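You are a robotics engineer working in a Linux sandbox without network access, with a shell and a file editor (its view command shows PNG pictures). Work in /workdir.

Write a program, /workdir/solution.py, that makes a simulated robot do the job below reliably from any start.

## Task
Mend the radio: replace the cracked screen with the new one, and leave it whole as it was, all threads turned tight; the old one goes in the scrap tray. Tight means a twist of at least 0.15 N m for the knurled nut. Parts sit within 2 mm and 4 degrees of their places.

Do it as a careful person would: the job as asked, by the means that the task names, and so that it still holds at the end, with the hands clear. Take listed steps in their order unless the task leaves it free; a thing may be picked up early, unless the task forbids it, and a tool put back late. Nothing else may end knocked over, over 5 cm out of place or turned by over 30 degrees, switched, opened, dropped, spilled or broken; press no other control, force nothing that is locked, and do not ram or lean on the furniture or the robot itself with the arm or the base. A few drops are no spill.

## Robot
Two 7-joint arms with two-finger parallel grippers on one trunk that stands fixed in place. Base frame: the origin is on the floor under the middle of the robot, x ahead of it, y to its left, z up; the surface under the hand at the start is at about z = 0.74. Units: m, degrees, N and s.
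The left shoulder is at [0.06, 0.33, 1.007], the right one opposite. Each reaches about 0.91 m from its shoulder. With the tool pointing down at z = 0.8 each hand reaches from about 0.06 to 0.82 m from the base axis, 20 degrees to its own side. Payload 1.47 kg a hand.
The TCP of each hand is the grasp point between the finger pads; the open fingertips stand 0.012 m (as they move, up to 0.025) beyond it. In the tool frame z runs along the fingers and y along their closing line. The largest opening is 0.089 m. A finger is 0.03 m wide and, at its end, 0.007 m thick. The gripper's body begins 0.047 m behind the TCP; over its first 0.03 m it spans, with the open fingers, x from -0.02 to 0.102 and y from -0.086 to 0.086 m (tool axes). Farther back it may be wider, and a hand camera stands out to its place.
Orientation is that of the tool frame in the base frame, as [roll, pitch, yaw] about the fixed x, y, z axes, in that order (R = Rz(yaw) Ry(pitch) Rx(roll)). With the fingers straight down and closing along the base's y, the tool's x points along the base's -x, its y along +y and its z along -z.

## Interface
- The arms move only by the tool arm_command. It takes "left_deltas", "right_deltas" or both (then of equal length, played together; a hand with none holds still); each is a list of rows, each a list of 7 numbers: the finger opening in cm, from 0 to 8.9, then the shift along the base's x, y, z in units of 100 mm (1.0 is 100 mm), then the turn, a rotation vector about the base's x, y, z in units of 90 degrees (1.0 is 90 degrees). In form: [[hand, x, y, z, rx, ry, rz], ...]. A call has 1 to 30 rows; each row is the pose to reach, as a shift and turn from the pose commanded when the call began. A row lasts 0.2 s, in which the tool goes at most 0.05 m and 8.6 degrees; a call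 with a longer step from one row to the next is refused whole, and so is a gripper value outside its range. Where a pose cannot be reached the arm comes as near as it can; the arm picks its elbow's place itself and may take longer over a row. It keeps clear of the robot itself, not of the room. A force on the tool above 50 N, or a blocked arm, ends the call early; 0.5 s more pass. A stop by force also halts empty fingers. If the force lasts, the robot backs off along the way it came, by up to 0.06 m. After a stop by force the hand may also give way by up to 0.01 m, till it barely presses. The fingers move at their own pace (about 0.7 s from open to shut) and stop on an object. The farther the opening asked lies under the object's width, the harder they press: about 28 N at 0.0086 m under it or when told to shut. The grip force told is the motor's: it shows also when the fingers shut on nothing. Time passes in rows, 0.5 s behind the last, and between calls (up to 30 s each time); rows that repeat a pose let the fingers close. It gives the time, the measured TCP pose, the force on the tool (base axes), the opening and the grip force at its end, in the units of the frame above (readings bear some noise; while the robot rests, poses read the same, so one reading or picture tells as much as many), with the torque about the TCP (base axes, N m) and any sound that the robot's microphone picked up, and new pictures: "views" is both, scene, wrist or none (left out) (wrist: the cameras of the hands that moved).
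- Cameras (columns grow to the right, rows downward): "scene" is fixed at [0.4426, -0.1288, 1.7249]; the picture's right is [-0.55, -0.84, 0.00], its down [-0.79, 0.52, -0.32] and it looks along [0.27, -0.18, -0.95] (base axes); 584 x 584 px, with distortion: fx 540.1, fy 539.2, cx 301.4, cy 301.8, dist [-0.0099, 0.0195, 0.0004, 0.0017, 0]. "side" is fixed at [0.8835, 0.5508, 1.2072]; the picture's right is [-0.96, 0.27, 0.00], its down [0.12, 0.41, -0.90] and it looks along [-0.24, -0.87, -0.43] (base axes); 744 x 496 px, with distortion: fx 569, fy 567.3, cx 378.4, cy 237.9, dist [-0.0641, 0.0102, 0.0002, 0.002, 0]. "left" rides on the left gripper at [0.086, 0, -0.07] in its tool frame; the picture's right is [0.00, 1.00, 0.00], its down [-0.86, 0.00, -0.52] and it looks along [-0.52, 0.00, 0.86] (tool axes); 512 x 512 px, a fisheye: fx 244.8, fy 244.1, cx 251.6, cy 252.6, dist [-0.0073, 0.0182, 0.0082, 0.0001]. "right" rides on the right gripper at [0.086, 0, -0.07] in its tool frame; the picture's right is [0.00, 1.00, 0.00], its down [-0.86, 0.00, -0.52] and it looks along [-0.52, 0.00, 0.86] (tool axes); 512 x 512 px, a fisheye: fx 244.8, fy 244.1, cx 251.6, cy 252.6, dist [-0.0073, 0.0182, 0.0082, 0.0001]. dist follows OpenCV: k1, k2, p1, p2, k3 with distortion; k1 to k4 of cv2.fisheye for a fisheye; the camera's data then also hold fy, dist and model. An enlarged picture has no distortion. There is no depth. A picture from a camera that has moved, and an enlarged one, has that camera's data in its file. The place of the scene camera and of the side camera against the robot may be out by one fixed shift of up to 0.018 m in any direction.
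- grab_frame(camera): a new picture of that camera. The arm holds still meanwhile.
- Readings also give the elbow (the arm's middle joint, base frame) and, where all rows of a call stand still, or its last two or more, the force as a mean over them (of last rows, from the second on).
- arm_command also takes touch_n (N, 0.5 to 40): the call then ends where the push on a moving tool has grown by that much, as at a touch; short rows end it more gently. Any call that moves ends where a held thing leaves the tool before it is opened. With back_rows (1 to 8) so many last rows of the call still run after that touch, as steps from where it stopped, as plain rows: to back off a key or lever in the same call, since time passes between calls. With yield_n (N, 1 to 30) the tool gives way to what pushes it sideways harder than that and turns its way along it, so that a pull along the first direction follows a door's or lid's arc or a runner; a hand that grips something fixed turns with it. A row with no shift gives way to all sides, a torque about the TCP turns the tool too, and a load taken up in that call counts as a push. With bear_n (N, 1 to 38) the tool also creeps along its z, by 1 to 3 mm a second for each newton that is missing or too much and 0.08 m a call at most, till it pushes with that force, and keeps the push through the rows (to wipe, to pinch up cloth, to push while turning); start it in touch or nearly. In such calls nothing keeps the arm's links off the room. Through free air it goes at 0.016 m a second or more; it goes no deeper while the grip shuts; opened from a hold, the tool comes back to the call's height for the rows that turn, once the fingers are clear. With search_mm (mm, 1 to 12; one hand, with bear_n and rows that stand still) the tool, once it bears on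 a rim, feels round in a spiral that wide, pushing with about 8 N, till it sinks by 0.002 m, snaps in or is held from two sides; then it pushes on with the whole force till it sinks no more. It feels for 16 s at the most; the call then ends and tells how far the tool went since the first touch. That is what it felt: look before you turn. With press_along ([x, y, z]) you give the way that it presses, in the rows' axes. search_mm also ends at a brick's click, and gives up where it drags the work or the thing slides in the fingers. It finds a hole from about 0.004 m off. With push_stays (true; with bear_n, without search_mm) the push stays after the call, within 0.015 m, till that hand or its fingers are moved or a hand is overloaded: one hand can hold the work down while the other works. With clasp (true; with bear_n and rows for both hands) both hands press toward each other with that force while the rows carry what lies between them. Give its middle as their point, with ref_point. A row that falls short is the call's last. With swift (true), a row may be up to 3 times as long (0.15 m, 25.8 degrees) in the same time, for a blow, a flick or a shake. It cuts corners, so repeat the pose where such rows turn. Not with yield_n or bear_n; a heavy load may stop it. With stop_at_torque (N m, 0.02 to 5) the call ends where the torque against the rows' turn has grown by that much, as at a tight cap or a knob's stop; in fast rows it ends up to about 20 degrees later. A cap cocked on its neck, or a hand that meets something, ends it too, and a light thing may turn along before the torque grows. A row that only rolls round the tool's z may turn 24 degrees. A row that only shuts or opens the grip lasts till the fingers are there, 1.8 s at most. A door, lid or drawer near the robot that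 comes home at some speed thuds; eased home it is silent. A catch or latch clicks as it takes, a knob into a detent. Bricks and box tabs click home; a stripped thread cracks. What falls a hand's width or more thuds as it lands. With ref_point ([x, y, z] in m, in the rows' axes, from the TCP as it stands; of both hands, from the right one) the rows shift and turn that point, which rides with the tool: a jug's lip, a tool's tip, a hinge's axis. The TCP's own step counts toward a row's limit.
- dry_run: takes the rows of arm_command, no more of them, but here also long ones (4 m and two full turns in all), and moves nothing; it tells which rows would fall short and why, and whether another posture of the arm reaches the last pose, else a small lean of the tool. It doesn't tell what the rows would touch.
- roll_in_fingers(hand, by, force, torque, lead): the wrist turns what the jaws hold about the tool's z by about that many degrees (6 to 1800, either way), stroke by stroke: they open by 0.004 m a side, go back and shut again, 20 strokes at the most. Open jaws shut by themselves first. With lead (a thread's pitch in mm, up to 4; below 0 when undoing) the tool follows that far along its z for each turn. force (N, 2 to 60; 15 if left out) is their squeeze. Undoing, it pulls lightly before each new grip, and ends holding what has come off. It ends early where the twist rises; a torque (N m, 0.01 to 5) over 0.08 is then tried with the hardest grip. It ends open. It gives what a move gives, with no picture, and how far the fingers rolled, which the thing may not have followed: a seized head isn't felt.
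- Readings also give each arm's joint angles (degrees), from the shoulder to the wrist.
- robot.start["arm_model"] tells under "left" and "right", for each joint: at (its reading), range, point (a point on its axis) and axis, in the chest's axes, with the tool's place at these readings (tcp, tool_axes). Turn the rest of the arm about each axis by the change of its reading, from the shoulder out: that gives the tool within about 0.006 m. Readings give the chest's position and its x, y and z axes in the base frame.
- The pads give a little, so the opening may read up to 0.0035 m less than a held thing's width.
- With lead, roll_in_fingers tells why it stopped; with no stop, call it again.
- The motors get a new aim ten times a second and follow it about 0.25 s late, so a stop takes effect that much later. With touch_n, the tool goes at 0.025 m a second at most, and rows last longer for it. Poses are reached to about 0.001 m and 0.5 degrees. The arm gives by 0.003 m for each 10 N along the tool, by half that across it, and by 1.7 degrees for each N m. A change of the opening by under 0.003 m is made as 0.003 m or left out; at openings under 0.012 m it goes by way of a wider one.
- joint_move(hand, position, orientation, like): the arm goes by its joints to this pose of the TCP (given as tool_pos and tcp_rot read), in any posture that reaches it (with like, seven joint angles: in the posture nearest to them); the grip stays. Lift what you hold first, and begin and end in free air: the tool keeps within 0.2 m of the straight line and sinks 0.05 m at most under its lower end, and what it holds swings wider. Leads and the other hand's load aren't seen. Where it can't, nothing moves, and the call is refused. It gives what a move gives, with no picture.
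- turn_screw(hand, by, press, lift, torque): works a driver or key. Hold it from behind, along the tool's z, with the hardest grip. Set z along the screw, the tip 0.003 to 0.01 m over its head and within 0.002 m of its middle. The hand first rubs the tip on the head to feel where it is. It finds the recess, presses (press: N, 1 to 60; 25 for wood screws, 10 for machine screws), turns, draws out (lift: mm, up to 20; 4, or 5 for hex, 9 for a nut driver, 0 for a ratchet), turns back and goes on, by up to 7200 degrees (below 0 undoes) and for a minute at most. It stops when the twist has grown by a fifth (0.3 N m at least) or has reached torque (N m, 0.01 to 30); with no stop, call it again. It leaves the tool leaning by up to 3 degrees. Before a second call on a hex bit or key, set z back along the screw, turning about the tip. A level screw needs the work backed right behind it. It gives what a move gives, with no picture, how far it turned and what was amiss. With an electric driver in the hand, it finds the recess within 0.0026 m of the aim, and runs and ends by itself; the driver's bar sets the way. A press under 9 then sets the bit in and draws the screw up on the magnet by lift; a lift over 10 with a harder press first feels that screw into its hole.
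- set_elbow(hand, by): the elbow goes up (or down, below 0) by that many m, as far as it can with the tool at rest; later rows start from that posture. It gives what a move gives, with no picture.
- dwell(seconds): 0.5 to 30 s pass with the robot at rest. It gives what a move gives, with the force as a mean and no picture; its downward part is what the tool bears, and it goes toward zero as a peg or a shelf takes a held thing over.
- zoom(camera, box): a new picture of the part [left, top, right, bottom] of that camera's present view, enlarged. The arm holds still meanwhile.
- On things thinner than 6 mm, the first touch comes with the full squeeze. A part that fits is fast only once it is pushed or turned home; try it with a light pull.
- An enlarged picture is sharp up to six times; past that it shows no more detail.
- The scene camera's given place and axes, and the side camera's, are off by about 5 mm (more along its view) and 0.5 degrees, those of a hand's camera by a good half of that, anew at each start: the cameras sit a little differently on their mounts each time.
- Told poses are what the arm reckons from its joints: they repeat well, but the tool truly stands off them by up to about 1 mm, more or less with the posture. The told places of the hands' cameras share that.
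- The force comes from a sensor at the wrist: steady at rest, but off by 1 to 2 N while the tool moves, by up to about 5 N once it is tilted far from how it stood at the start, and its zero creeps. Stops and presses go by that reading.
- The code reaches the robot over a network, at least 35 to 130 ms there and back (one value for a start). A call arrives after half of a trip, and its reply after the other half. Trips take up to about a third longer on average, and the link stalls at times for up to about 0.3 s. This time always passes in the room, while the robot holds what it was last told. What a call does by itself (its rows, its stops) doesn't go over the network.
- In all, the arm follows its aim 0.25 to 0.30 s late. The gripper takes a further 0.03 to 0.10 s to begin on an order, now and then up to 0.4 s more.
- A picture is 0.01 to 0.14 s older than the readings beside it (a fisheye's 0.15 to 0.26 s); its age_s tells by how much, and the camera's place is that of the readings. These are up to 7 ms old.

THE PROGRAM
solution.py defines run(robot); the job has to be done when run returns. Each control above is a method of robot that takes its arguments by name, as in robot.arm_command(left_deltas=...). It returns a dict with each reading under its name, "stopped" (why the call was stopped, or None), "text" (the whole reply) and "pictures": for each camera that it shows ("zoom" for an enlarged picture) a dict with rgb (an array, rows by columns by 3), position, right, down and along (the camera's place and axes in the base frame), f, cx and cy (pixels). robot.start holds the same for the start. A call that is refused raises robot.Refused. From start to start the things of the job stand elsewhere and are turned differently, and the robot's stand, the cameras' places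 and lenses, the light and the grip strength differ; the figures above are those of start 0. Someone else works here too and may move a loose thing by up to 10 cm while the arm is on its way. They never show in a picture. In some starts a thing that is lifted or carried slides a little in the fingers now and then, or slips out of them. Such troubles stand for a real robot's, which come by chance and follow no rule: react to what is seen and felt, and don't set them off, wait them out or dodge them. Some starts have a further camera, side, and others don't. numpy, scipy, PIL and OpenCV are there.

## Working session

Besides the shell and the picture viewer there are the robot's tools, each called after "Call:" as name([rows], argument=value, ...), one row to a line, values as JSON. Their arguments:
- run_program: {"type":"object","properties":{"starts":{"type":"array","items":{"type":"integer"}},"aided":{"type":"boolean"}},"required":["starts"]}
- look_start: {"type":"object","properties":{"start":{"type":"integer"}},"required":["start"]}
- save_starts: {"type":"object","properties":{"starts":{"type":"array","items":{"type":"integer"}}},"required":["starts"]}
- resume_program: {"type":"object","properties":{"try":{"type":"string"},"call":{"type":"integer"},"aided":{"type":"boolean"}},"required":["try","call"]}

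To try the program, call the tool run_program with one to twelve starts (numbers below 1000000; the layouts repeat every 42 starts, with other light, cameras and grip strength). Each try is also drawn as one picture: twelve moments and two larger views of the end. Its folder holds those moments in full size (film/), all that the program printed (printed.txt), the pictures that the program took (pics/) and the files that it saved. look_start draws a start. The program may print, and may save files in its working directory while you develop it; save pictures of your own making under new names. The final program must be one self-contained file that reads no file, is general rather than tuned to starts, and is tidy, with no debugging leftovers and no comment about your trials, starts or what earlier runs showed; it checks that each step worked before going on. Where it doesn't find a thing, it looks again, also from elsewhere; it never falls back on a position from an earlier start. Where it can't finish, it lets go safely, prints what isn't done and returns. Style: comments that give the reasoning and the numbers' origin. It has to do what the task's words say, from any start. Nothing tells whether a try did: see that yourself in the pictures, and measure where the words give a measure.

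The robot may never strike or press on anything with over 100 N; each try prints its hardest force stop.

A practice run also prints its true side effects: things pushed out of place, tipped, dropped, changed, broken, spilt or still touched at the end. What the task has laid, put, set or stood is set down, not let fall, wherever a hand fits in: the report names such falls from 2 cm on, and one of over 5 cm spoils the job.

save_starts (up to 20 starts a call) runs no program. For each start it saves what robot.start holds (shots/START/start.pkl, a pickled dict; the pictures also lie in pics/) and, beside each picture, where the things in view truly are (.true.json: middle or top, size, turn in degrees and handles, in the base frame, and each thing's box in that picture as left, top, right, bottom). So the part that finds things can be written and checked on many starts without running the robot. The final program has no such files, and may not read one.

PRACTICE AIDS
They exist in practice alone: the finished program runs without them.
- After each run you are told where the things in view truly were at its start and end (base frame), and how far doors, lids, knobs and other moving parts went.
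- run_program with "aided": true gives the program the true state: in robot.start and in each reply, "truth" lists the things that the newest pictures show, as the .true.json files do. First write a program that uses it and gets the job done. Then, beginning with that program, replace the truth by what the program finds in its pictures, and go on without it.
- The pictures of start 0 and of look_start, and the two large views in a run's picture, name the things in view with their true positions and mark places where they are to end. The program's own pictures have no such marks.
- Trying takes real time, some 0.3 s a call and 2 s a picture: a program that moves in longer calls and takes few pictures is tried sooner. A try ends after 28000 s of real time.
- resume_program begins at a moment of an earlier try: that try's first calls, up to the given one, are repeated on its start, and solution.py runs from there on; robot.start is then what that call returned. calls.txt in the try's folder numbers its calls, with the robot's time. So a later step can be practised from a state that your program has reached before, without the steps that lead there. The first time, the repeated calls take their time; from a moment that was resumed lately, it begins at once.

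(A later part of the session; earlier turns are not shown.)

Call:
run_program(starts=[185,189,191,196,197,198,199,126,127,128,129,121], aided=true)

```text
start 185: the program ran to its end; ended at 865 s after 510 calls; force stops 0; side effects: none; picture: runs/054_start185/film.png
truly, at the start (base frame, m): radio body middle [0.51, -0.165, 0.773], turned -84.0 degrees; new screen middle [0.677, -0.177, 0.749], turned 171.0 degrees; screen frame middle [0.445, -0.173, 0.775], turned -84.0 degrees; face plate middle [0.491, -0.167, 0.783], turned -84.0 degrees; knurled nut middle [0.434, -0.11, 0.789], turned -84.0 degrees; knurled nut middle [0.448, -0.237, 0.789], turned -84.0 degrees; cracked screen middle [0.445, -0.173, 0.77], turned -84.0 degrees; scrap top [0.612, 0.133, 0.744], turned -125.0 degrees; scrap tray middle [0.612, 0.133, 0.752], turned -125.0 degrees
truly, at the end (base frame, m): radio body middle [0.507, -0.167, 0.773], turned -83.0 degrees; new screen middle [0.442, -0.175, 0.77], turned 97.0 degrees; screen frame middle [0.443, -0.175, 0.775], turned -83.0 degrees; face plate middle [0.488, -0.17, 0.783], turned -83.0 degrees; knurled nut middle [0.43, -0.112, 0.789], turned -84.0 degrees; knurled nut middle [0.446, -0.239, 0.789], turned -22.0 degrees; cracked screen middle [0.61, 0.133, 0.753], turned 161.0 degrees; scrap top [0.612, 0.133, 0.744], turned -125.0 degrees
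DROP left nut lifting #80 (433.7 -109.5 809.6 | -0.2 0.1 179.6)
unscrew the left nut: the left nut slipped out of the fingers
DROP face plate lifting #177 (488.9 -167.8 806.2 | 0.0 0.0 -83.1)
take out the face plate: the face plate slipped out of the fingers
DROP screen frame lifting #209 (443.3 -172.8 805.7 | 0.0 0.0 -83.3)
take out the screen frame: the screen frame slipped out of the fingers
DROP screen frame lifting #221 (442.6 -173.1 777.8 | 0.0 0.1 -82.7)
take out the screen frame: the screen frame slipped out of the fingers
the radio is mended
END clock 865.1 calls 510

start 189: the program ran to its end; ended at 888 s after 544 calls; force stops 0; side effects: none; picture: runs/054_start189/film.png
truly, at the start (base frame, m): radio body middle [0.659, -0.319, 0.773], turned -150.0 degrees; new screen middle [0.73, -0.084, 0.749], turned -38.0 degrees; screen frame middle [0.626, -0.262, 0.775], turned -150.0 degrees; face plate middle [0.649, -0.302, 0.783], turned -150.0 degrees; knurled nut middle [0.679, -0.227, 0.789], turned -150.0 degrees; knurled nut middle [0.568, -0.291, 0.789], turned -150.0 degrees; cracked screen middle [0.626, -0.262, 0.77], turned -150.0 degrees; scrap top [0.664, 0.074, 0.744], turned -83.0 degrees; scrap tray middle [0.664, 0.074, 0.752], turned -83.0 degrees
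truly, at the end (base frame, m): radio body middle [0.658, -0.32, 0.773], turned -151.0 degrees; new screen middle [0.627, -0.263, 0.77], turned 29.0 degrees; screen frame middle [0.627, -0.263, 0.775], turned -151.0 degrees; face plate middle [0.649, -0.303, 0.783], turned -151.0 degrees; knurled nut middle [0.68, -0.228, 0.789], turned -180.0 degrees; knurled nut middle [0.568, -0.29, 0.789], turned -164.0 degrees; cracked screen middle [0.663, 0.074, 0.753], turned 157.0 degrees; scrap top [0.664, 0.074, 0.744], turned -83.0 degrees
DROP left nut lifting #84 (679.5 -227.1 816.4 | 0.0 0.0 157.9)
unscrew the left nut: the left nut slipped out of the fingers
DROP left nut lifting #105 (679.2 -226.8 815.8 | 0.3 0.1 -139.2)
unscrew the left nut: the left nut slipped out of the fingers
DROP right nut lifting #183 (568.8 -289.9 815.8 | -0.1 0.1 152.8)
unscrew the right nut: the right nut slipped out of the fingers
DROP screen frame lifting #237 (625.5 -262.9 798.4 | 0.0 0.0 -149.8)
take out the screen frame: the screen frame slipped out of the fingers
the radio is mended
END clock 888.2 calls 544

start 191: the program ran to its end; ended at 925 s after 560 calls; force stops 0; side effects: none; picture: runs/054_start191/film.png
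truly, at the start (base frame, m): radio body middle [0.707, -0.343, 0.773], turned -71.0 degrees; new screen middle [0.689, -0.149, 0.749], turned 144.0 degrees; screen frame middle [0.645, -0.364, 0.775], turned -71.0 degrees; face plate middle [0.688, -0.349, 0.783], turned -71.0 degrees; knurled nut middle [0.62, -0.305, 0.789], turned -71.0 degrees; knurled nut middle [0.662, -0.426, 0.789], turned -71.0 degrees; cracked screen middle [0.645, -0.364, 0.77], turned -71.0 degrees; scrap top [0.611, 0.016, 0.744], turned 153.0 degrees; scrap tray middle [0.611, 0.016, 0.752], turned 153.0 degrees
truly, at the end (base frame, m): radio body middle [0.705, -0.345, 0.773], turned -70.0 degrees; new screen middle [0.643, -0.367, 0.77], turned 110.0 degrees; screen frame middle [0.643, -0.367, 0.775], turned -70.0 degrees; face plate middle [0.687, -0.352, 0.783], turned -70.0 degrees; knurled nut middle [0.617, -0.309, 0.789], turned -57.0 degrees; knurled nut middle [0.661, -0.429, 0.789], turned -5.0 degrees; cracked screen middle [0.611, 0.015, 0.753], turned 32.0 degrees; scrap top [0.611, 0.016, 0.744], turned 153.0 degrees
DROP left nut lifting #84 (620.6 -305.4 815.7 | 0.2 -0.1 150.6)
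unscrew the left nut: the left nut slipped out of the fingers
DROP left nut lifting #105 (620.5 -303.1 805.7 | 0.1 0.2 -148.0)
unscrew the left nut: the left nut slipped out of the fingers
DROP left nut lifting #126 (618.8 -305.4 816.1 | -0.3 0.0 -148.9)
unscrew the left nut: the left nut slipped out of the fingers
DROP screen frame carrying #240 (658.0 -396.8 816.6 | -0.0 0.1 -70.7)
take out the screen frame: the screen frame slipped out of the fingers
the radio is mended
END clock 924.6 calls 560

start 196: the program ran to its end; ended at 999 s after 564 calls; force stops 0; side effects: none; picture: runs/054_start196/film.png
truly, at the start (base frame, m): radio body middle [0.741, -0.132, 0.773], turned -100.0 degrees; new screen middle [0.659, 0.046, 0.749], turned -86.0 degrees; screen frame middle [0.677, -0.12, 0.775], turned -100.0 degrees; face plate middle [0.722, -0.129, 0.783], turned -100.0 degrees; knurled nut middle [0.684, -0.057, 0.789], turned -100.0 degrees; knurled nut middle [0.661, -0.183, 0.789], turned -100.0 degrees; cracked screen middle [0.677, -0.12, 0.77], turned -100.0 degrees; scrap top [0.825, 0.155, 0.744], turned -110.0 degrees
truly, at the end (base frame, m): radio body middle [0.741, -0.132, 0.773], turned -101.0 degrees; new screen middle [0.677, -0.119, 0.77], turned -101.0 degrees; screen frame middle [0.678, -0.119, 0.775], turned -101.0 degrees; face plate middle [0.723, -0.127, 0.783], turned -101.0 degrees; knurled nut middle [0.685, -0.055, 0.789], turned -40.0 degrees; knurled nut middle [0.661, -0.181, 0.789], turned -53.0 degrees; cracked screen middle [0.826, 0.154, 0.753], turned 167.0 degrees; scrap top [0.825, 0.155, 0.744], turned -110.0 degrees
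DROP left nut carrying #88 (606.4 37.8 815.8 | 0.0 0.0 12.0)
unscrew the left nut: the left nut slipped out of the fingers
DROP cracked screen lifting #199 (676.7 -120.6 783.4 | 0.1 -0.0 -100.3)
put the cracked screen in the scrap tray: the cracked screen slipped out of the fingers
DROP cracked screen lifting #252 (580.8 145.5 758.0 | -0.1 0.0 160.1)
put the cracked screen in the scrap tray: the cracked screen slipped out of the fingers
DROP screen frame carrying #337 (673.1 -225.5 816.9 | 0.0 0.0 -100.1)
fit the screen frame: the screen frame slipped out of the fingers
the radio is mended
END clock 999.4 calls 564

start 197: the program ran to its end; ended at 883 s after 527 calls; force stops 0; side effects: none; picture: runs/054_start197/film.png
truly, at the start (base frame, m): radio body middle [0.648, -0.089, 0.773], turned -123.0 degrees; new screen middle [0.534, 0.125, 0.749], turned 78.0 degrees; screen frame middle [0.593, -0.053, 0.775], turned -123.0 degrees; face plate middle [0.632, -0.078, 0.783], turned -123.0 degrees; knurled nut middle [0.625, 0.003, 0.789], turned -123.0 degrees; knurled nut middle [0.555, -0.104, 0.789], turned -123.0 degrees; cracked screen middle [0.593, -0.053, 0.77], turned -123.0 degrees; scrap top [0.609, 0.292, 0.744], turned -61.0 degrees; scrap tray middle [0.609, 0.292, 0.752], turned -61.0 degrees
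truly, at the end (base frame, m): radio body middle [0.648, -0.088, 0.773], turned -125.0 degrees; new screen middle [0.594, -0.05, 0.77], turned 55.0 degrees; screen frame middle [0.594, -0.05, 0.775], turned -125.0 degrees; face plate middle [0.632, -0.076, 0.783], turned -125.0 degrees; knurled nut middle [0.626, 0.005, 0.789], turned -74.0 degrees; knurled nut middle [0.554, -0.101, 0.789], turned -68.0 degrees; cracked screen middle [0.609, 0.291, 0.753], turned -4.0 degrees; scrap top [0.609, 0.292, 0.744], turned -61.0 degrees; scrap tray middle [0.609, 0.292, 0.752], turned -61.0 degrees
DROP screen frame lifting #176 (592.1 -52.8 786.6 | -0.1 -0.1 -123.9)
take out the screen frame: the screen frame slipped out of the fingers
DROP cracked screen lifting #211 (592.0 -53.9 793.6 | -0.1 0.1 -123.7)
put the cracked screen in the scrap tray: the cracked screen slipped out of the fingers
DROP cracked screen lifting #249 (415.5 121.9 762.6 | 0.0 0.0 -91.7)
put the cracked screen in the scrap tray: the cracked screen slipped out of the fingers
DROP new screen lifting #294 (534.0 125.0 765.9 | 0.0 0.0 77.7)
fit the new screen: the new screen slipped out of the fingers
the radio is mended
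END clock 883.3 calls 527

start 198: the program ran to its end; ended at 911 s after 539 calls; force stops 0; side effects: none; picture: runs/054_start198/film.png
truly, at the start (base frame, m): radio body middle [0.734, -0.43, 0.773], turned -132.0 degrees; new screen middle [0.47, -0.259, 0.749], turned 3.0 degrees; screen frame middle [0.685, -0.385, 0.775], turned -132.0 degrees; face plate middle [0.719, -0.416, 0.783], turned -132.0 degrees; knurled nut middle [0.725, -0.335, 0.789], turned -132.0 degrees; knurled nut middle [0.639, -0.43, 0.789], turned -132.0 degrees; cracked screen middle [0.685, -0.385, 0.77], turned -132.0 degrees; scrap top [0.672, -0.088, 0.744], turned -31.0 degrees; scrap tray middle [0.672, -0.088, 0.752], turned -31.0 degrees
truly, at the end (base frame, m): radio body middle [0.733, -0.431, 0.773], turned -133.0 degrees; new screen middle [0.684, -0.387, 0.77], turned 47.0 degrees; screen frame middle [0.684, -0.387, 0.775], turned -133.0 degrees; face plate middle [0.718, -0.418, 0.783], turned -133.0 degrees; knurled nut middle [0.725, -0.336, 0.789], turned -71.0 degrees; knurled nut middle [0.638, -0.43, 0.789], turned -80.0 degrees; cracked screen middle [0.673, -0.088, 0.753], turned -158.0 degrees; scrap top [0.672, -0.088, 0.744], turned -31.0 degrees
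DROP left nut carrying #86 (674.6 -294.5 815.4 | 0.1 0.1 -1.1)
unscrew the left nut: the left nut slipped out of the fingers
DROP right nut carrying #146 (612.4 -340.7 816.3 | 0.2 -0.1 -11.5)
unscrew the right nut: the right nut slipped out of the fingers
DROP screen frame carrying #182 (672.6 -367.3 816.7 | 0.0 0.0 -131.9)
take out the screen frame: the screen frame slipped out of the fingers
DROP screen frame lifting #203 (600.0 -329.6 773.1 | 0.1 -24.9 1.1)
take out the screen frame: the screen frame slipped out of the fingers
fit the new screen: the fingers did not shut on the new screen
the radio is mended
END clock 911.0 calls 539

start 199: the program ran to its end; ended at 967 s after 576 calls; force stops 0; side effects: none; picture: runs/054_start199/film.png
truly, at the start (base frame, m): radio body middle [0.56, -0.057, 0.773], turned -104.0 degrees; new screen middle [0.809, -0.101, 0.749], turned -19.0 degrees; screen frame middle [0.496, -0.042, 0.775], turned -104.0 degrees; face plate middle [0.541, -0.053, 0.783], turned -104.0 degrees; knurled nut middle [0.508, 0.021, 0.789], turned -104.0 degrees; knurled nut middle [0.477, -0.103, 0.789], turned -104.0 degrees; cracked screen middle [0.496, -0.042, 0.77], turned -104.0 degrees; scrap top [0.595, 0.167, 0.744], turned 156.0 degrees; scrap tray middle [0.595, 0.167, 0.752], turned 156.0 degrees
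truly, at the end (base frame, m): radio body middle [0.559, -0.058, 0.773], turned -104.0 degrees; new screen middle [0.496, -0.042, 0.77], turned 76.0 degrees; screen frame middle [0.497, -0.042, 0.775], turned -104.0 degrees; face plate middle [0.541, -0.053, 0.783], turned -104.0 degrees; knurled nut middle [0.507, 0.021, 0.789], turned -34.0 degrees; knurled nut middle [0.476, -0.103, 0.789], turned -7.0 degrees; cracked screen middle [0.595, 0.167, 0.753], turned 163.0 degrees; scrap top [0.595, 0.167, 0.744], turned 156.0 degrees
DROP right nut carrying #140 (476.6 -105.0 815.6 | 0.1 0.0 23.7)
unscrew the right nut: the right nut slipped out of the fingers
DROP right nut carrying #162 (457.6 -127.7 816.3 | -0.2 0.0 41.1)
unscrew the right nut: the right nut slipped out of the fingers
DROP right nut lifting #177 (452.7 -146.4 763.0 | 0.0 0.0 41.1)
unscrew the right nut: the right nut slipped out of the fingers
DROP right nut carrying #194 (454.5 -186.3 816.1 | -0.0 -0.1 41.2)
unscrew the right nut: the right nut slipped out of the fingers
the radio is mended
END clock 967.2 calls 576

start 126: the program ran to its end; ended at 917 s after 521 calls; force stops 0; side effects: none; picture: runs/054_start126/film.png
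truly, at the start (base frame, m): radio body middle [0.633, -0.318, 0.773], turned -63.0 degrees; new screen middle [0.694, -0.12, 0.749], turned -157.0 degrees; screen frame middle [0.574, -0.348, 0.775], turned -63.0 degrees; face plate middle [0.615, -0.327, 0.783], turned -63.0 degrees; knurled nut middle [0.541, -0.293, 0.789], turned -63.0 degrees; knurled nut middle [0.6, -0.407, 0.789], turned -63.0 degrees; cracked screen middle [0.574, -0.348, 0.77], turned -63.0 degrees; scrap top [0.789, 0.009, 0.744], turned -90.0 degrees
truly, at the end (base frame, m): radio body middle [0.633, -0.319, 0.773], turned -62.0 degrees; new screen middle [0.575, -0.349, 0.77], turned 118.0 degrees; screen frame middle [0.575, -0.35, 0.775], turned -62.0 degrees; face plate middle [0.615, -0.328, 0.783], turned -62.0 degrees; knurled nut middle [0.541, -0.294, 0.789], turned 7.0 degrees; knurled nut middle [0.6, -0.408, 0.789], turned 6.0 degrees; cracked screen middle [0.79, 0.008, 0.753], turned -24.0 degrees; scrap top [0.789, 0.009, 0.744], turned -90.0 degrees
DROP right nut carrying #144 (597.1 -471.8 815.7 | 0.2 0.0 -11.9)
unscrew the right nut: the right nut slipped out of the fingers
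DROP screen frame lifting #178 (573.1 -348.6 792.3 | 0.0 -0.1 -62.3)
take out the screen frame: the screen frame slipped out of the fingers
DROP cracked screen lifting #213 (572.6 -349.1 798.1 | 0.0 0.0 -62.3)
put the cracked screen in the scrap tray: the cracked screen slipped out of the fingers
DROP cracked screen lifting #248 (695.4 -511.1 765.7 | -0.1 -0.1 -63.2)
put the cracked screen in the scrap tray: the cracked screen slipped out of the fingers
the radio is mended
END clock 916.5 calls 521

start 127: the program ran to its end; ended at 855 s after 531 calls; force stops 1, the hardest at 50 N; side effects: none; picture: runs/054_start127/film.png
truly, at the start (base frame, m): radio body middle [0.54, -0.367, 0.773], turned -54.0 degrees; new screen middle [0.466, -0.015, 0.749], turned -12.0 degrees; screen frame middle [0.487, -0.406, 0.775], turned -54.0 degrees; face plate middle [0.524, -0.379, 0.783], turned -54.0 degrees; knurled nut middle [0.446, -0.357, 0.789], turned -54.0 degrees; knurled nut middle [0.522, -0.46, 0.789], turned -54.0 degrees; cracked screen middle [0.487, -0.406, 0.77], turned -54.0 degrees; scrap top [0.637, -0.13, 0.744], turned 110.0 degrees; scrap tray middle [0.637, -0.13, 0.752], turned 110.0 degrees
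truly, at the end (base frame, m): radio body middle [0.539, -0.367, 0.773], turned -54.0 degrees; new screen middle [0.486, -0.406, 0.77], turned -54.0 degrees; screen frame middle [0.487, -0.406, 0.775], turned -54.0 degrees; face plate middle [0.523, -0.379, 0.783], turned -54.0 degrees; knurled nut middle [0.445, -0.356, 0.789], turned 7.0 degrees; knurled nut middle [0.52, -0.46, 0.789], turned -16.0 degrees; cracked screen middle [0.636, -0.13, 0.753], turned 19.0 degrees; scrap top [0.637, -0.13, 0.744], turned 110.0 degrees
unscrew the right nut: the right nut slipped out of the fingers
DROP cracked screen lifting #202 (486.3 -404.6 788.0 | 0.1 0.0 -53.8)
put the cracked screen in the scrap tray: the cracked screen slipped out of the fingers
DROP new screen carrying #262 (471.2 -125.1 815.8 | -0.1 -0.0 168.2)
fit the new screen: the new screen slipped out of the fingers
DROP screen frame lifting #302 (320.0 -481.1 753.7 | 0.0 0.0 -53.9)
fit the screen frame: the screen frame slipped out of the fingers
DROP screen frame lifting #320 (320.0 -482.0 782.9 | 0.0 0.0 -53.9)
fit the screen frame: the screen frame slipped out of the fingers
the radio is mended
END clock 855.4 calls 531

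start 128: the program ran to its end; ended at 842 s after 511 calls; force stops 0; side effects: none; picture: runs/054_start128/film.png
truly, at the start (base frame, m): radio body middle [0.469, -0.371, 0.773], turned -117.0 degrees; new screen middle [0.563, -0.141, 0.749], turned -129.0 degrees; screen frame middle [0.411, -0.341, 0.775], turned -117.0 degrees; face plate middle [0.452, -0.362, 0.783], turned -117.0 degrees; knurled nut middle [0.436, -0.282, 0.789], turned -117.0 degrees; knurled nut middle [0.378, -0.396, 0.789], turned -117.0 degrees; cracked screen middle [0.411, -0.341, 0.77], turned -117.0 degrees; scrap top [0.714, -0.029, 0.744], turned -57.0 degrees; scrap tray middle [0.714, -0.029, 0.752], turned -57.0 degrees
truly, at the end (base frame, m): radio body middle [0.468, -0.371, 0.773], turned -117.0 degrees; new screen middle [0.41, -0.341, 0.77], turned -117.0 degrees; screen frame middle [0.41, -0.341, 0.775], turned -117.0 degrees; face plate middle [0.451, -0.362, 0.783], turned -117.0 degrees; knurled nut middle [0.435, -0.282, 0.789], turned -50.0 degrees; knurled nut middle [0.377, -0.396, 0.789], turned -81.0 degrees; cracked screen middle [0.713, -0.03, 0.753], turned -155.0 degrees; scrap top [0.714, -0.029, 0.744], turned -57.0 degrees
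DROP face plate carrying #158 (402.4 -189.5 815.8 | 0.0 -0.1 -117.3)
take out the face plate: the face plate slipped out of the fingers
DROP screen frame carrying #192 (527.3 -521.1 816.0 | 0.4 -0.2 -117.3)
take out the screen frame: the screen frame slipped out of the fingers
DROP cracked screen lifting #226 (735.4 -194.7 776.0 | 0.1 0.0 -168.7)
put the cracked screen in the scrap tray: the cracked screen slipped out of the fingers
DROP cracked screen lifting #244 (736.2 -195.0 759.1 | 0.0 0.0 -168.9)
put the cracked screen in the scrap tray: the cracked screen slipped out of the fingers
the radio is mended
END clock 841.5 calls 511

start 129: the program ran to its end; ended at 966 s after 552 calls; force stops 0; side effects: none; picture: runs/054_start129/film.png
truly, at the start (base frame, m): radio body middle [0.774, -0.238, 0.773], turned -65.0 degrees; new screen middle [0.48, -0.112, 0.749], turned 43.0 degrees; screen frame middle [0.715, -0.267, 0.775], turned -65.0 degrees; face plate middle [0.756, -0.247, 0.783], turned -65.0 degrees; knurled nut middle [0.684, -0.21, 0.789], turned -65.0 degrees; knurled nut middle [0.738, -0.326, 0.789], turned -65.0 degrees; cracked screen middle [0.715, -0.267, 0.77], turned -65.0 degrees; scrap top [0.811, 0.064, 0.744], turned -134.0 degrees; scrap tray middle [0.811, 0.064, 0.752], turned -134.0 degrees
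truly, at the end (base frame, m): radio body middle [0.773, -0.239, 0.773], turned -65.0 degrees; new screen middle [0.714, -0.268, 0.77], turned 116.0 degrees; screen frame middle [0.714, -0.268, 0.775], turned -64.0 degrees; face plate middle [0.755, -0.248, 0.783], turned -65.0 degrees; knurled nut middle [0.682, -0.211, 0.789], turned 0.0 degrees; knurled nut middle [0.737, -0.327, 0.789], turned -21.0 degrees; cracked screen middle [0.811, 0.065, 0.753], turned 160.0 degrees; scrap top [0.811, 0.064, 0.744], turned -134.0 degrees
DROP face plate lifting #157 (756.5 -247.7 806.4 | 0.0 -0.1 -64.3)
take out the face plate: the face plate slipped out of the fingers
DROP screen frame lifting #189 (713.9 -268.0 802.3 | 0.0 0.0 -64.3)
take out the screen frame: the screen frame slipped out of the fingers
DROP cracked screen carrying #226 (662.9 -26.7 815.6 | 0.0 0.0 -64.4)
put the cracked screen in the scrap tray: the cracked screen slipped out of the fingers
DROP cracked screen lifting #239 (638.5 22.9 780.9 | -0.0 0.1 -146.7)
put the cracked screen in the scrap tray: the cracked screen slipped out of the fingers
the radio is mended
END clock 965.7 calls 552

start 121: the program ran to its end; ended at 861 s after 517 calls; force stops 0; side effects: none; picture: runs/054_start121/film.png
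truly, at the start (base frame, m): radio body middle [0.551, -0.236, 0.773], turned -92.0 degrees; new screen middle [0.608, -0.101, 0.749], turned 37.0 degrees; screen frame middle [0.486, -0.234, 0.775], turned -92.0 degrees; face plate middle [0.532, -0.235, 0.783], turned -92.0 degrees; knurled nut middle [0.484, -0.17, 0.789], turned -92.0 degrees; knurled nut middle [0.479, -0.297, 0.789], turned -92.0 degrees; cracked screen middle [0.486, -0.234, 0.77], turned -92.0 degrees; scrap top [0.866, 0.038, 0.744], turned -94.0 degrees
truly, at the end (base frame, m): radio body middle [0.548, -0.236, 0.773], turned -92.0 degrees; new screen middle [0.482, -0.233, 0.77], turned 88.0 degrees; screen frame middle [0.482, -0.234, 0.775], turned -92.0 degrees; face plate middle [0.528, -0.235, 0.783], turned -92.0 degrees; knurled nut middle [0.48, -0.169, 0.789], turned -79.0 degrees; knurled nut middle [0.476, -0.297, 0.789], turned -56.0 degrees; cracked screen middle [0.866, 0.038, 0.753], turned 161.0 degrees; scrap top [0.866, 0.038, 0.744], turned -94.0 degrees
DROP left nut lifting #86 (484.0 -169.2 815.8 | 0.0 -0.1 169.4)
unscrew the left nut: the left nut slipped out of the fingers
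DROP left nut lifting #107 (484.1 -168.6 813.0 | -0.1 0.1 -128.5)
unscrew the left nut: the left nut slipped out of the fingers
DROP right nut lifting #186 (479.6 -297.5 815.5 | -0.1 -0.1 152.4)
unscrew the right nut: the right nut slipped out of the fingers
DROP right nut carrying #208 (459.8 -321.7 815.4 | -0.2 0.1 17.6)
unscrew the right nut: the right nut slipped out of the fingers
the radio is mended
END clock 860.8 calls 517
```

```bash
cd /workdir && ls && ls runs | tail -15 && grep -n -i "force\|stopp" runs/054_start127/log.txt | cut -c1-260 | head -50
```

```text
build.sh
dev
lg.py
mont.py
old
pics
runs
shots
solution.py
src
start0
tab.py
v
051_start189
052_start185
053_start191
054_start121
054_start126
054_start127
054_start128
054_start129
054_start185
054_start189
054_start191
054_start196
054_start197
054_start198
054_start199
95:    [ 151.8 #87] r move 11 [  0.   0.   0. -20.  -0.  -0.   0.] {'touch_n': 2.5} -> [ 324.6 -374.6  768.5] [179.9, 0.1, -31.0] F [-0.3, 0.3, 0.7] Mz 0.0 w 0.0248 g 28.3 j -67 -23 70 -11 | stopped in row 8 (right hand): TOUCH
96:    [ 152.9 #88] r move 5 [ 0.    0.    0.   -8.18 -0.   -0.    0.  ] {'touch_n': 2.5} -> [ 324.7 -374.7  768.5] [179.9, 0.1, -31.0] F [-0.2, -0.2, 1.2] Mz -0.01 w 0.0248 g 28.2 j -67 -23 70 -11 | stopped in row 2 (right hand): TOUCH
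156:    [ 254.0 #145] r move 11 [  0.   0.   0. -20.  -0.  -0.   0.] {'touch_n': 2.5} -> [ 405.  -540.4  777.8] [-179.9, 0.0, -40.7] F [-0.6, -0.2, 0.2] Mz 0.0 w 0.0241 g 0.1 j -138 -29 109 -24 | stops so far: 1, the hardest at 50 N / stopped in row 4 (right h
157:    [ 254.8 #146] r move 9 [  0.    -0.21   0.57 -17.55  -0.08   0.07   0.2 ] {'touch_n': 2.5} -> [ 404.8 -540.7  778.1] [-179.9, 0.1, -40.7] F [-1.0, -0.3, 0.6] Mz -0.01 w 0.0 g 22.0 j -138 -29 109 -24 | stops so far: 1, the hardest at 50 N / stopped in r
188:    [ 288.4 #169] r move 11 [  0.   0.   0. -20.   0.   0.   0.] {'touch_n': 2.5} -> [ 363.2 -177.9  788.9] [-179.8, -0.5, 36.2] F [-1.1, -0.5, -0.1] Mz -0.05 w 0.014 g 27.9 j -53 -24 86 -41 | stops so far: 1, the hardest at 50 N / stopped in row 8 (right 
189:    [ 289.5 #170] r move 5 [ 0.    0.    0.   -8.81  0.    0.    0.  ] {'touch_n': 2.5} -> [ 363.2 -177.9  788.8] [-179.8, -0.4, 36.2] F [-0.4, -0.6, -0.9] Mz 0.0 w 0.014 g 28.1 j -53 -24 86 -41 | stops so far: 1, the hardest at 50 N / stopped in row 3 (ri
208:    [ 315.6 #186] r move 11 [  0.   0.   0. -20.  -0.   0.  -0.] {'touch_n': 2.5} -> [ 320.7 -481.6  766.9] [-179.7, -0.1, -53.8] F [-0.7, 0.2, 0.6] Mz -0.01 w 0.0451 g 27.9 j -101 -16 79 -4 | stops so far: 1, the hardest at 50 N / stopped in row 9 (right 
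209:    [ 316.6 #187] r move 4 [ 0.    0.    0.   -7.24 -0.    0.   -0.  ] {'touch_n': 2.5} -> [ 320.7 -481.7  766.9] [-179.7, -0.1, -53.8] F [-1.1, -0.2, 0.5] Mz 0.0 w 0.0451 g 28.2 j -101 -16 79 -4 | stops so far: 1, the hardest at 50 N / stopped in row 2 (r
250:    [ 370.4 #220] r move 11 [  0.   0.   0. -20.   0.   0.   0.] {'touch_n': 2.5} -> [ 640.4 -540.7  770.9] [-179.9, 0.1, -53.9] F [-0.8, -0.1, 0.4] Mz 0.0 w 0.0318 g 27.8 j -14 42 -7 30 | stops so far: 1, the hardest at 50 N / stopped in row 9 (right hand
251:    [ 371.6 #221] r move 4 [ 0.    0.    0.   -7.57  0.    0.    0.  ] {'touch_n': 2.5} -> [ 640.5 -540.7  770.9] [-179.9, 0.1, -53.9] F [-0.6, -0.2, 0.2] Mz -0.01 w 0.0318 g 28.2 j -14 42 -7 30 | stops so far: 1, the hardest at 50 N / stopped in row 3 (ri
281:    [ 409.8 #245] r move 11 [  0.   0.   0. -20.  -0.   0.  -0.] {'touch_n': 2.5} -> [ 635.7 -129.8  775.9] [-180.0, 0.1, 19.0] F [-0.4, -0.1, -0.2] Mz -0.01 w 0.0318 g 28.0 j 10 40 10 5 | stops so far: 1, the hardest at 50 N / stopped in row 9 (right hand
282:    [ 411.0 #246] r move 4 [ 0.    0.    0.   -7.55 -0.    0.   -0.  ] {'touch_n': 2.5} -> [ 635.9 -129.8  775.9] [-180.0, 0.1, 19.0] F [-0.1, -0.2, 0.0] Mz -0.01 w 0.0318 g 27.5 j 10 40 10 5 | stops so far: 1, the hardest at 50 N / stopped in row 3 (right
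333:    [ 471.4 #287] r move 9 [  0.   0.   0. -17.   0.   0.   0.] {'touch_n': 3} -> [ 485.9 -405.4  796.2] [180.0, 0.3, -54.1] F [-0.9, 0.1, -0.4] Mz 0.0 w 0.0318 g 27.3 j -3 10 -6 42 | stops so far: 1, the hardest at 50 N / stopped in row 5 (right hand): TO
334:    [ 472.8 #288] r move 6 [  0.     0.     0.   -11.96   0.     0.     0.  ] {'touch_n': 3} -> [ 486.  -405.6  792.7] [180.0, 0.3, -54.2] F [-0.6, -0.2, 0.1] Mz 0.0 w 0.0318 g 27.8 j -3 10 -6 42 | stops so far: 1, the hardest at 50 N / stopped in row 4 (r
335:    [ 474.0 #289] r move 5 [ 0.    0.    0.   -8.46  0.    0.    0.  ] {'touch_n': 3} -> [ 486.  -405.6  792.7] [-180.0, 0.3, -54.1] F [-0.5, -0.2, 0.3] Mz 0.0 w 0.0318 g 28.3 j -3 10 -6 42 | stops so far: 1, the hardest at 50 N / stopped in row 3 (right h
406:    [ 555.5 #346] r move 14 [  0.   0.   0. -26.   0.  -0.   0.] {'touch_n': 3} -> [ 486.6 -406.3  792.8] [180.0, -0.1, -54.2] F [-0.9, 0.1, 0.3] Mz -0.01 w 0.0451 g 28.0 j -10 10 0 44 | stops so far: 1, the hardest at 50 N / stopped in row 12 (right hand)
407:    [ 556.6 #347] r move 4 [ 0.    0.    0.   -7.88  0.   -0.    0.  ] {'touch_n': 3} -> [ 487.1 -406.3  792.8] [180.0, -0.1, -54.2] F [-0.8, 0.0, 0.5] Mz -0.01 w 0.0451 g 27.7 j -10 10 0 44 | stops so far: 1, the hardest at 50 N / stopped in row 2 (right 
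430:    [ 587.2 #368] r move 13 [  0.   0.   0. -25.   0.   0.  -0.] {'touch_n': 3} -> [ 526.6 -376.2  810. ] [-180.0, 0.0, 36.1] F [-1.2, 0.3, 0.9] Mz 0.02 w 0.014 g 27.8 j -2 13 -3 -42 | stops so far: 1, the hardest at 50 N / stopped in row 11 (right hand): 
431:    [ 588.3 #369] r move 5 [ 0.    0.    0.   -8.29  0.    0.   -0.  ] {'touch_n': 3} -> [ 526.8 -376.2  810. ] [-180.0, 0.0, 36.1] F [-0.5, 0.0, 0.0] Mz 0.01 w 0.014 g 28.6 j -2 13 -3 -42 | stops so far: 1, the hardest at 50 N / stopped in row 3 (right ha
454:    [ 615.2 #390] r move 9 [  0.   0.   0. -17.   0.   0.  -0.] {'touch_n': 3} -> [ 444.7 -356.7  815.5] [-180.0, -0.4, 6.2] F [-1.0, -0.1, -0.1] Mz -0.02 w 0.0245 g 27.1 j 2 0 -6 -10 | stops so far: 1, the hardest at 50 N / stopped in row 6 (right hand): 
455:    [ 616.3 #391] r move 5 [ 0.    0.    0.   -8.42  0.    0.   -0.  ] {'touch_n': 3} -> [ 444.7 -356.7  815.5] [-180.0, -0.4, 6.2] F [-1.1, 0.2, 0.5] Mz -0.02 w 0.0245 g 27.9 j 2 0 -6 -10 | stops so far: 1, the hardest at 50 N / stopped in row 2 (right ha
467:    [ 630.3 #403] r move 3 [ 0.  0.  0. -4.  0.  0.  0.] {'touch_n': 3} -> [ 445.1 -356.2  815.5] [-179.7, 0.2, 148.7] F [-0.6, 0.1, 0.1] Mz -0.14 w 0.0245 g 27.7 j 8 0 -12 -151 | stops so far: 1, the hardest at 50 N / stopped in row 3 (right hand): TOUCH
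468:    [ 631.4 #404] r move 2 [ 0.   0.   0.  -3.8  0.   0.   0. ] {'touch_n': 3} -> [ 445.1 -356.2  815.5] [-179.7, 0.2, 148.7] F [-0.8, 0.3, 0.0] Mz -0.18 w 0.0245 g 27.7 j 8 0 -12 -151 | stops so far: 1, the hardest at 50 N / stopped in row 2 (right hand):
507:    [ 713.3 #443] r roll 26 [   0.    0.    0.    0.    0.    0. -300.] {'stop_at_torque': 0.2} -> [ 445.3 -355.9  809.6] [-179.9, 0.0, 52.6] F [-1.6, 0.9, -0.1] Mz -0.15 w 0.0234 g 28.2 j -1 0 -2 -56 | stops so far: 1, the hardest at 50 N / stopped in row
531:    [ 742.3 #465] r move 9 [  0.   0.   0. -17.   0.   0.   0.] {'touch_n': 3} -> [ 519.9 -459.3  815.2] [180.0, 0.0, -54.2] F [-1.3, 0.2, 0.6] Mz -0.1 w 0.0241 g 27.8 j -8 14 -7 36 | stops so far: 1, the hardest at 50 N / stopped in row 7 (right hand): TO
532:    [ 743.4 #466] r move 4 [ 0.    0.    0.   -7.71  0.    0.    0.  ] {'touch_n': 3} -> [ 519.9 -459.2  815.1] [179.9, -0.1, -54.1] F [-1.5, -0.2, 0.1] Mz -0.24 w 0.0241 g 27.7 j -8 14 -7 36 | stops so far: 1, the hardest at 50 N / stopped in row 3 (right
544:    [ 758.1 #478] r move 3 [ 0.  0.  0. -4.  0.  0.  0.] {'touch_n': 3} -> [ 520.2 -460.1  815.8] [179.9, 0.2, 135.5] F [-1.4, -0.4, 0.1] Mz -0.05 w 0.0248 g 28.0 j -23 14 8 -148 | stops so far: 1, the hardest at 50 N / stopped in row 3 (right hand): TOUCH
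545:    [ 759.3 #479] r move 3 [ 0.    0.    0.   -4.31  0.    0.    0.  ] {'touch_n': 3} -> [ 520.2 -460.1  815.8] [179.9, 0.2, 135.5] F [-1.1, -0.2, 0.3] Mz -0.05 w 0.0248 g 28.1 j -23 14 8 -148 | stops so far: 1, the hardest at 50 N / stopped in row 3 (righ
584:    [ 839.6 #518] r roll 26 [   0.    0.    0.    0.    0.    0. -300.] {'stop_at_torque': 0.2} -> [ 519.8 -460.1  809.6] [-179.9, 0.1, 54.0] F [-0.8, 1.0, 0.1] Mz -0.03 w 0.0245 g 27.4 j -16 15 0 -69 | stops so far: 1, the hardest at 50 N / stopped in row
```

```bash
cd /workdir && cat runs/054_start127/printed.txt | head -50; ls runs/054_start127 | head -30; wc -l runs/054_start127/calls.txt
```

```text
unscrew the right nut: the right nut slipped out of the fingers
DROP cracked screen lifting #202 (486.3 -404.6 788.0 | 0.1 0.0 -53.8)
put the cracked screen in the scrap tray: the cracked screen slipped out of the fingers
DROP new screen carrying #262 (471.2 -125.1 815.8 | -0.1 -0.0 168.2)
fit the new screen: the new screen slipped out of the fingers
DROP screen frame lifting #302 (320.0 -481.1 753.7 | 0.0 0.0 -53.9)
fit the screen frame: the screen frame slipped out of the fingers
DROP screen frame lifting #320 (320.0 -482.0 782.9 | 0.0 0.0 -53.9)
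fit the screen frame: the screen frame slipped out of the fingers
the radio is mended
END clock 855.4 calls 531
calls.txt
f0006.jpg
f0008.jpg
f0010.jpg
f0013.jpg
f0016.jpg
f0019.jpg
f0024.jpg
f0026.jpg
f0030.jpg
f0032.jpg
f0034.jpg
f0037.jpg
f0084.jpg
f0092.jpg
f0095.jpg
f0142.jpg
f0150.jpg
f0152.jpg
f0154.jpg
f0156.jpg
f0158.jpg
f0163.jpg
f0166.jpg
f0174.jpg
f0176.jpg
f0181.jpg
f0183.jpg
f0194.jpg
f0196.jpg
531 runs/054_start127/calls.txt
```

```bash
cd /workdir && sed -n 140,175p runs/054_start127/log.txt | cut -c1-330
```

```text
    [ 229.2 #130] r move 3 [0. 0. 0. 3. 0. 0. 0.]  -> [ 520.5 -459.7  816.4] [-179.9, 0.4, 108.5] F [-0.5, 0.7, -4.8] Mz 0.01 w 0.0248 g 27.9 j -150 -20 133 -139 | 
    [ 230.1 #131] r move 1 [ 0.  0.  0. -3.  0.  0.  0.]  -> [ 521.  -459.8  816.1] [-179.9, 0.4, 108.4] F [-1.1, 0.9, 0.3] Mz -0.01 w 0.0248 g 27.8 j -150 -21 133 -139 | 
    [ 231.1 #132] r set_fingers 1 [4.15 0.   0.   0.   0.   0.   0.  ]  -> [ 520.6 -460.   815.1] [179.8, 0.1, 108.4] F [-0.4, -0.2, -0.2] Mz 0.0 w 0.0416 g 0.0 j -150 -20 134 -140 | 
    [ 234.3 #133] r roll 13 [   4.15    0.      0.      0.      0.      0.   -300.  ]  -> [ 521.  -460.1  815.5] [-179.8, 0.2, 168.2] F [-0.3, 0.0, -0.1] Mz 0.0 w 0.0416 g 0.1 j -124 -61 95 132 | 
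    [ 235.2 #134] r move 1 [ 4.15  0.    0.    0.83  0.   -0.    0.  ]  -> [ 521.  -459.8  816.2] [-179.8, 0.1, 168.5] F [-0.5, -0.5, -0.3] Mz 0.0 w 0.0416 g 0.0 j -124 -61 95 132 | 
    [ 236.4 #135] r set_fingers 1 [0. 0. 0. 0. 0. 0. 0.]  -> [ 521.1 -459.7  816.2] [-179.8, 0.1, 168.5] F [-0.3, 0.1, -0.3] Mz 0.02 w 0.0241 g 27.7 j -124 -61 95 132 | 
    [ 239.7 #136] r roll 13 [  0.   0.   0.   0.  -0.  -0. 300.]  -> [ 521.3 -459.9  816.5] [-179.9, 0.2, 108.7] F [-1.1, -0.4, 2.8] Mz -0.01 w 0.0241 g 27.8 j -149 -21 132 -140 | 
    [ 240.9 #137] r move 3 [0. 0. 0. 3. 0. 0. 0.]  -> [ 521.1 -459.9  819.3] [-179.9, 0.2, 108.4] F [-0.5, 0.0, -0.3] Mz -0.01 w 0.0241 g 27.4 j -148 -21 132 -140 | 
    [ 242.1 #138] r move 3 [0. 0. 0. 3. 0. 0. 0.]  -> [ 520.9 -460.   822.4] [-179.9, 0.2, 108.4] F [-0.4, -0.4, -0.3] Mz -0.01 w 0.0241 g 28.2 j -150 -20 133 -139 | 
    [ 243.5 #139] r move 3 [ 0.    0.    0.   21.93  0.    0.    0.  ]  -> [ 520.4 -459.8  843.4] [-179.9, 0.2, 108.4] F [-0.4, -0.2, -0.4] Mz -0.02 w 0.0241 g 28.4 j -148 -17 130 -137 | 
    [ 245.5 #140] r roll 7 [   0.      0.      0.      0.      0.      0.   -148.91]  -> [ 521.  -459.7  844.1] [-179.9, -0.1, -40.5] F [-0.4, -0.3, -0.3] Mz -0.01 w 0.0241 g 27.7 j -127 -35 105 -5 | 
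  [ 245.5 #140] spot right nut (405.0 -540.0 740.0 | 0.0 0.0 0.0)
    [ 247.9 #141] r move 9 [   0.   -115.8   -80.05    0.     -0.      0.     -0.12]  -> [ 405.  -539.9  844. ] [-179.9, 0.0, -40.7] F [-0.3, 0.0, -0.5] Mz 0.0 w 0.0241 g 27.7 j -120 -27 87 -18 | 
  [ 247.9 #142] askew NUT measure_hold<set_down (405.2 -540.0 815.8 | 0.1 0.0 -40.7) d (0.3 0.0 -0.2 | -0.0 0.0 -0.0) q 1.00 pic 142
    [ 249.5 #143] r move 4 [ 0.   -0.21  0.14  0.25 -0.02  0.02  0.06]  -> [ 404.9 -539.9  843.9] [-179.9, 0.0, -40.7] F [-0.6, -0.1, -0.3] Mz 0.0 w 0.0241 g 27.9 j -120 -27 87 -18 | 
    [ 252.7 #144] r move 13 [  0.    -0.03   0.02 -63.9   -0.02   0.02   0.06] {'touch_n': 4} -> [ 404.8 -540.2  780.7] [-179.9, -0.1, -40.7] F [-0.4, -0.2, -0.1] Mz -0.01 w 0.0241 g 27.9 j -137 -28 108 -23 | 
    [ 254.0 #145] r move 11 [  0.   0.   0. -20.  -0.  -0.   0.] {'touch_n': 2.5} -> [ 405.  -540.4  777.8] [-179.9, 0.0, -40.7] F [-0.6, -0.2, 0.2] Mz 0.0 w 0.0241 g 0.1 j -138 -29 109 -24 | stops so far: 1, the hardest at 50 N / stopped in row 4 (right hand): the force on the tool passed its limit at 50 N (the readings are fro
    [ 254.8 #146] r move 9 [  0.    -0.21   0.57 -17.55  -0.08   0.07   0.2 ] {'touch_n': 2.5} -> [ 404.8 -540.7  778.1] [-179.9, 0.1, -40.7] F [-1.0, -0.3, 0.6] Mz -0.01 w 0.0 g 22.0 j -138 -29 109 -24 | stops so far: 1, the hardest at 50 N / stopped in row 1 (right hand): TOUCH
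unscrew the right nut: the right nut slipped out of the fingers
    [ 256.0 #147] r set_fingers 1 [4.15 0.   0.   0.   0.   0.   0.  ]  -> [ 404.6 -540.3  777.9] [-179.9, 0.0, -40.7] F [-0.5, -0.2, -0.4] Mz -0.01 w 0.0409 g 0.1 j -137 -29 109 -24 | stops so far: 1, the hardest at 50 N
    [ 257.8 #148] r move 5 [ 4.15  0.    0.   65.9   0.    0.    0.  ]  -> [ 404.2 -540.6  843.8] [-179.9, 0.0, -40.7] F [-0.9, -0.1, -0.3] Mz -0.01 w 0.0409 g 0.0 j -120 -26 87 -17 | stops so far: 1, the hardest at 50 N
    [ 260.2 #149] r move 9 [  4.15 103.42 163.51  78.    -0.13  -0.05  34.69]  -> [ 507.5 -376.4  921.6] [179.9, -0.4, -6.2] F [-0.7, -0.6, -0.3] Mz 0.0 w 0.0409 g 0.0 j -97 -26 84 -23 | stops so far: 1, the hardest at 50 N
  [ 260.2 #150] recog PLATE try_level<sight (523.1 -378.0 766.4 | 0.0 0.0 -53.8) d (-0.6 0.4 0.4 | 0.0 0.0 -0.1) q 1.00 pic 150
    [ 262.9 #151] r move 9 [   4.15 -137.13 -142.99  -43.88    0.07    0.1   -25.36]  -> [ 370.9 -519.9  877.8] [179.9, -0.1, -31.1] F [-0.3, -0.3, -0.2] Mz -0.01 w 0.0409 g 0.0 j -98 -30 65 -26 | stops so far: 1, the hardest at 50 N
  [ 262.9 #152] recog NUT try_level<sight (406.2 -537.9 739.8 | 0.0 0.0 -40.7) d (-1.0 2.9 -0.2 | 0.0 0.0 -0.0) q 1.00 pic 152
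  [ 262.9 #152] recog NUT_flip try_level<sight (406.1 -537.9 743.7 | 0.0 0.0 -40.7) d (-1.0 2.9 3.7 | 0.0 0.0 -0.0) q 0.81 pic 152
  [ 262.9 #152] recog NUT_edge try_level<sight (410.6 -538.3 739.9 | 0.0 0.0 -3.8) d (2.7 5.5 -0.1 | 0.0 0.0 36.9) q 0.50 pic 152
    [ 264.6 #153] r move 4 [  4.15   1.01   2.6  -33.94   0.04   0.01   0.34]  -> [ 371.6 -517.   844.7] [179.9, -0.1, -31.1] F [-0.6, -0.3, -0.1] Mz -0.01 w 0.0409 g 0.1 j -101 -25 71 -25 | stops so far: 1, the hardest at 50 N
  [ 264.6 #154] recog NUT try_level<sight (406.1 -537.8 739.6 | 0.0 0.0 -40.7) d (-0.1 -0.0 -0.4 | 0.0 0.0 -0.0) q 1.00 pic 154
  [ 264.6 #154] recog NUT_flip try_level<sight (406.1 -537.9 743.7 | 0.0 0.0 -40.7) d (-0.1 -0.0 3.7 | 0.0 0.0 -0.0) q 0.79 pic 154
  [ 264.6 #154] recog NUT_edge try_level<sight (403.7 -536.1 739.8 | 0.0 0.0 146.1) d (-3.1 -0.2 -0.2 | 0.0 0.0 -173.2) q 0.52 pic 154
done: unscrew the right nut
  [ 264.6 #154] step take out the face plate
    [ 267.4 #155] r move 9 [  4.15 136.41 140.73  77.79   0.04   0.02  25.1 ]  -> [ 508.2 -376.4  921.9] [180.0, -0.1, -5.8] F [-0.7, -0.3, -0.2] Mz -0.01 w 0.0409 g 0.0 j -98 -25 85 -22 | stops so far: 1, the hardest at 50 N
  [ 267.4 #156] recog PLATE try_level<sight (523.4 -378.5 766.2 | 0.0 0.0 -53.8) d (0.5 -0.1 0.2 | 0.0 0.0 -0.0) q 1.00 pic 156
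    [ 270.1 #157] r move 9 [  3.1   18.41   0.33 -77.97  -0.01   0.03  42.08]  -> [ 526.8 -376.   843.4] [179.9, 0.2, 36.2] F [-0.8, -0.3, 0.1] Mz -0.01 w 0.0308 g 0.1 j -122 -23 114 -62 | stops so far: 1, the hardest at 50 N
```

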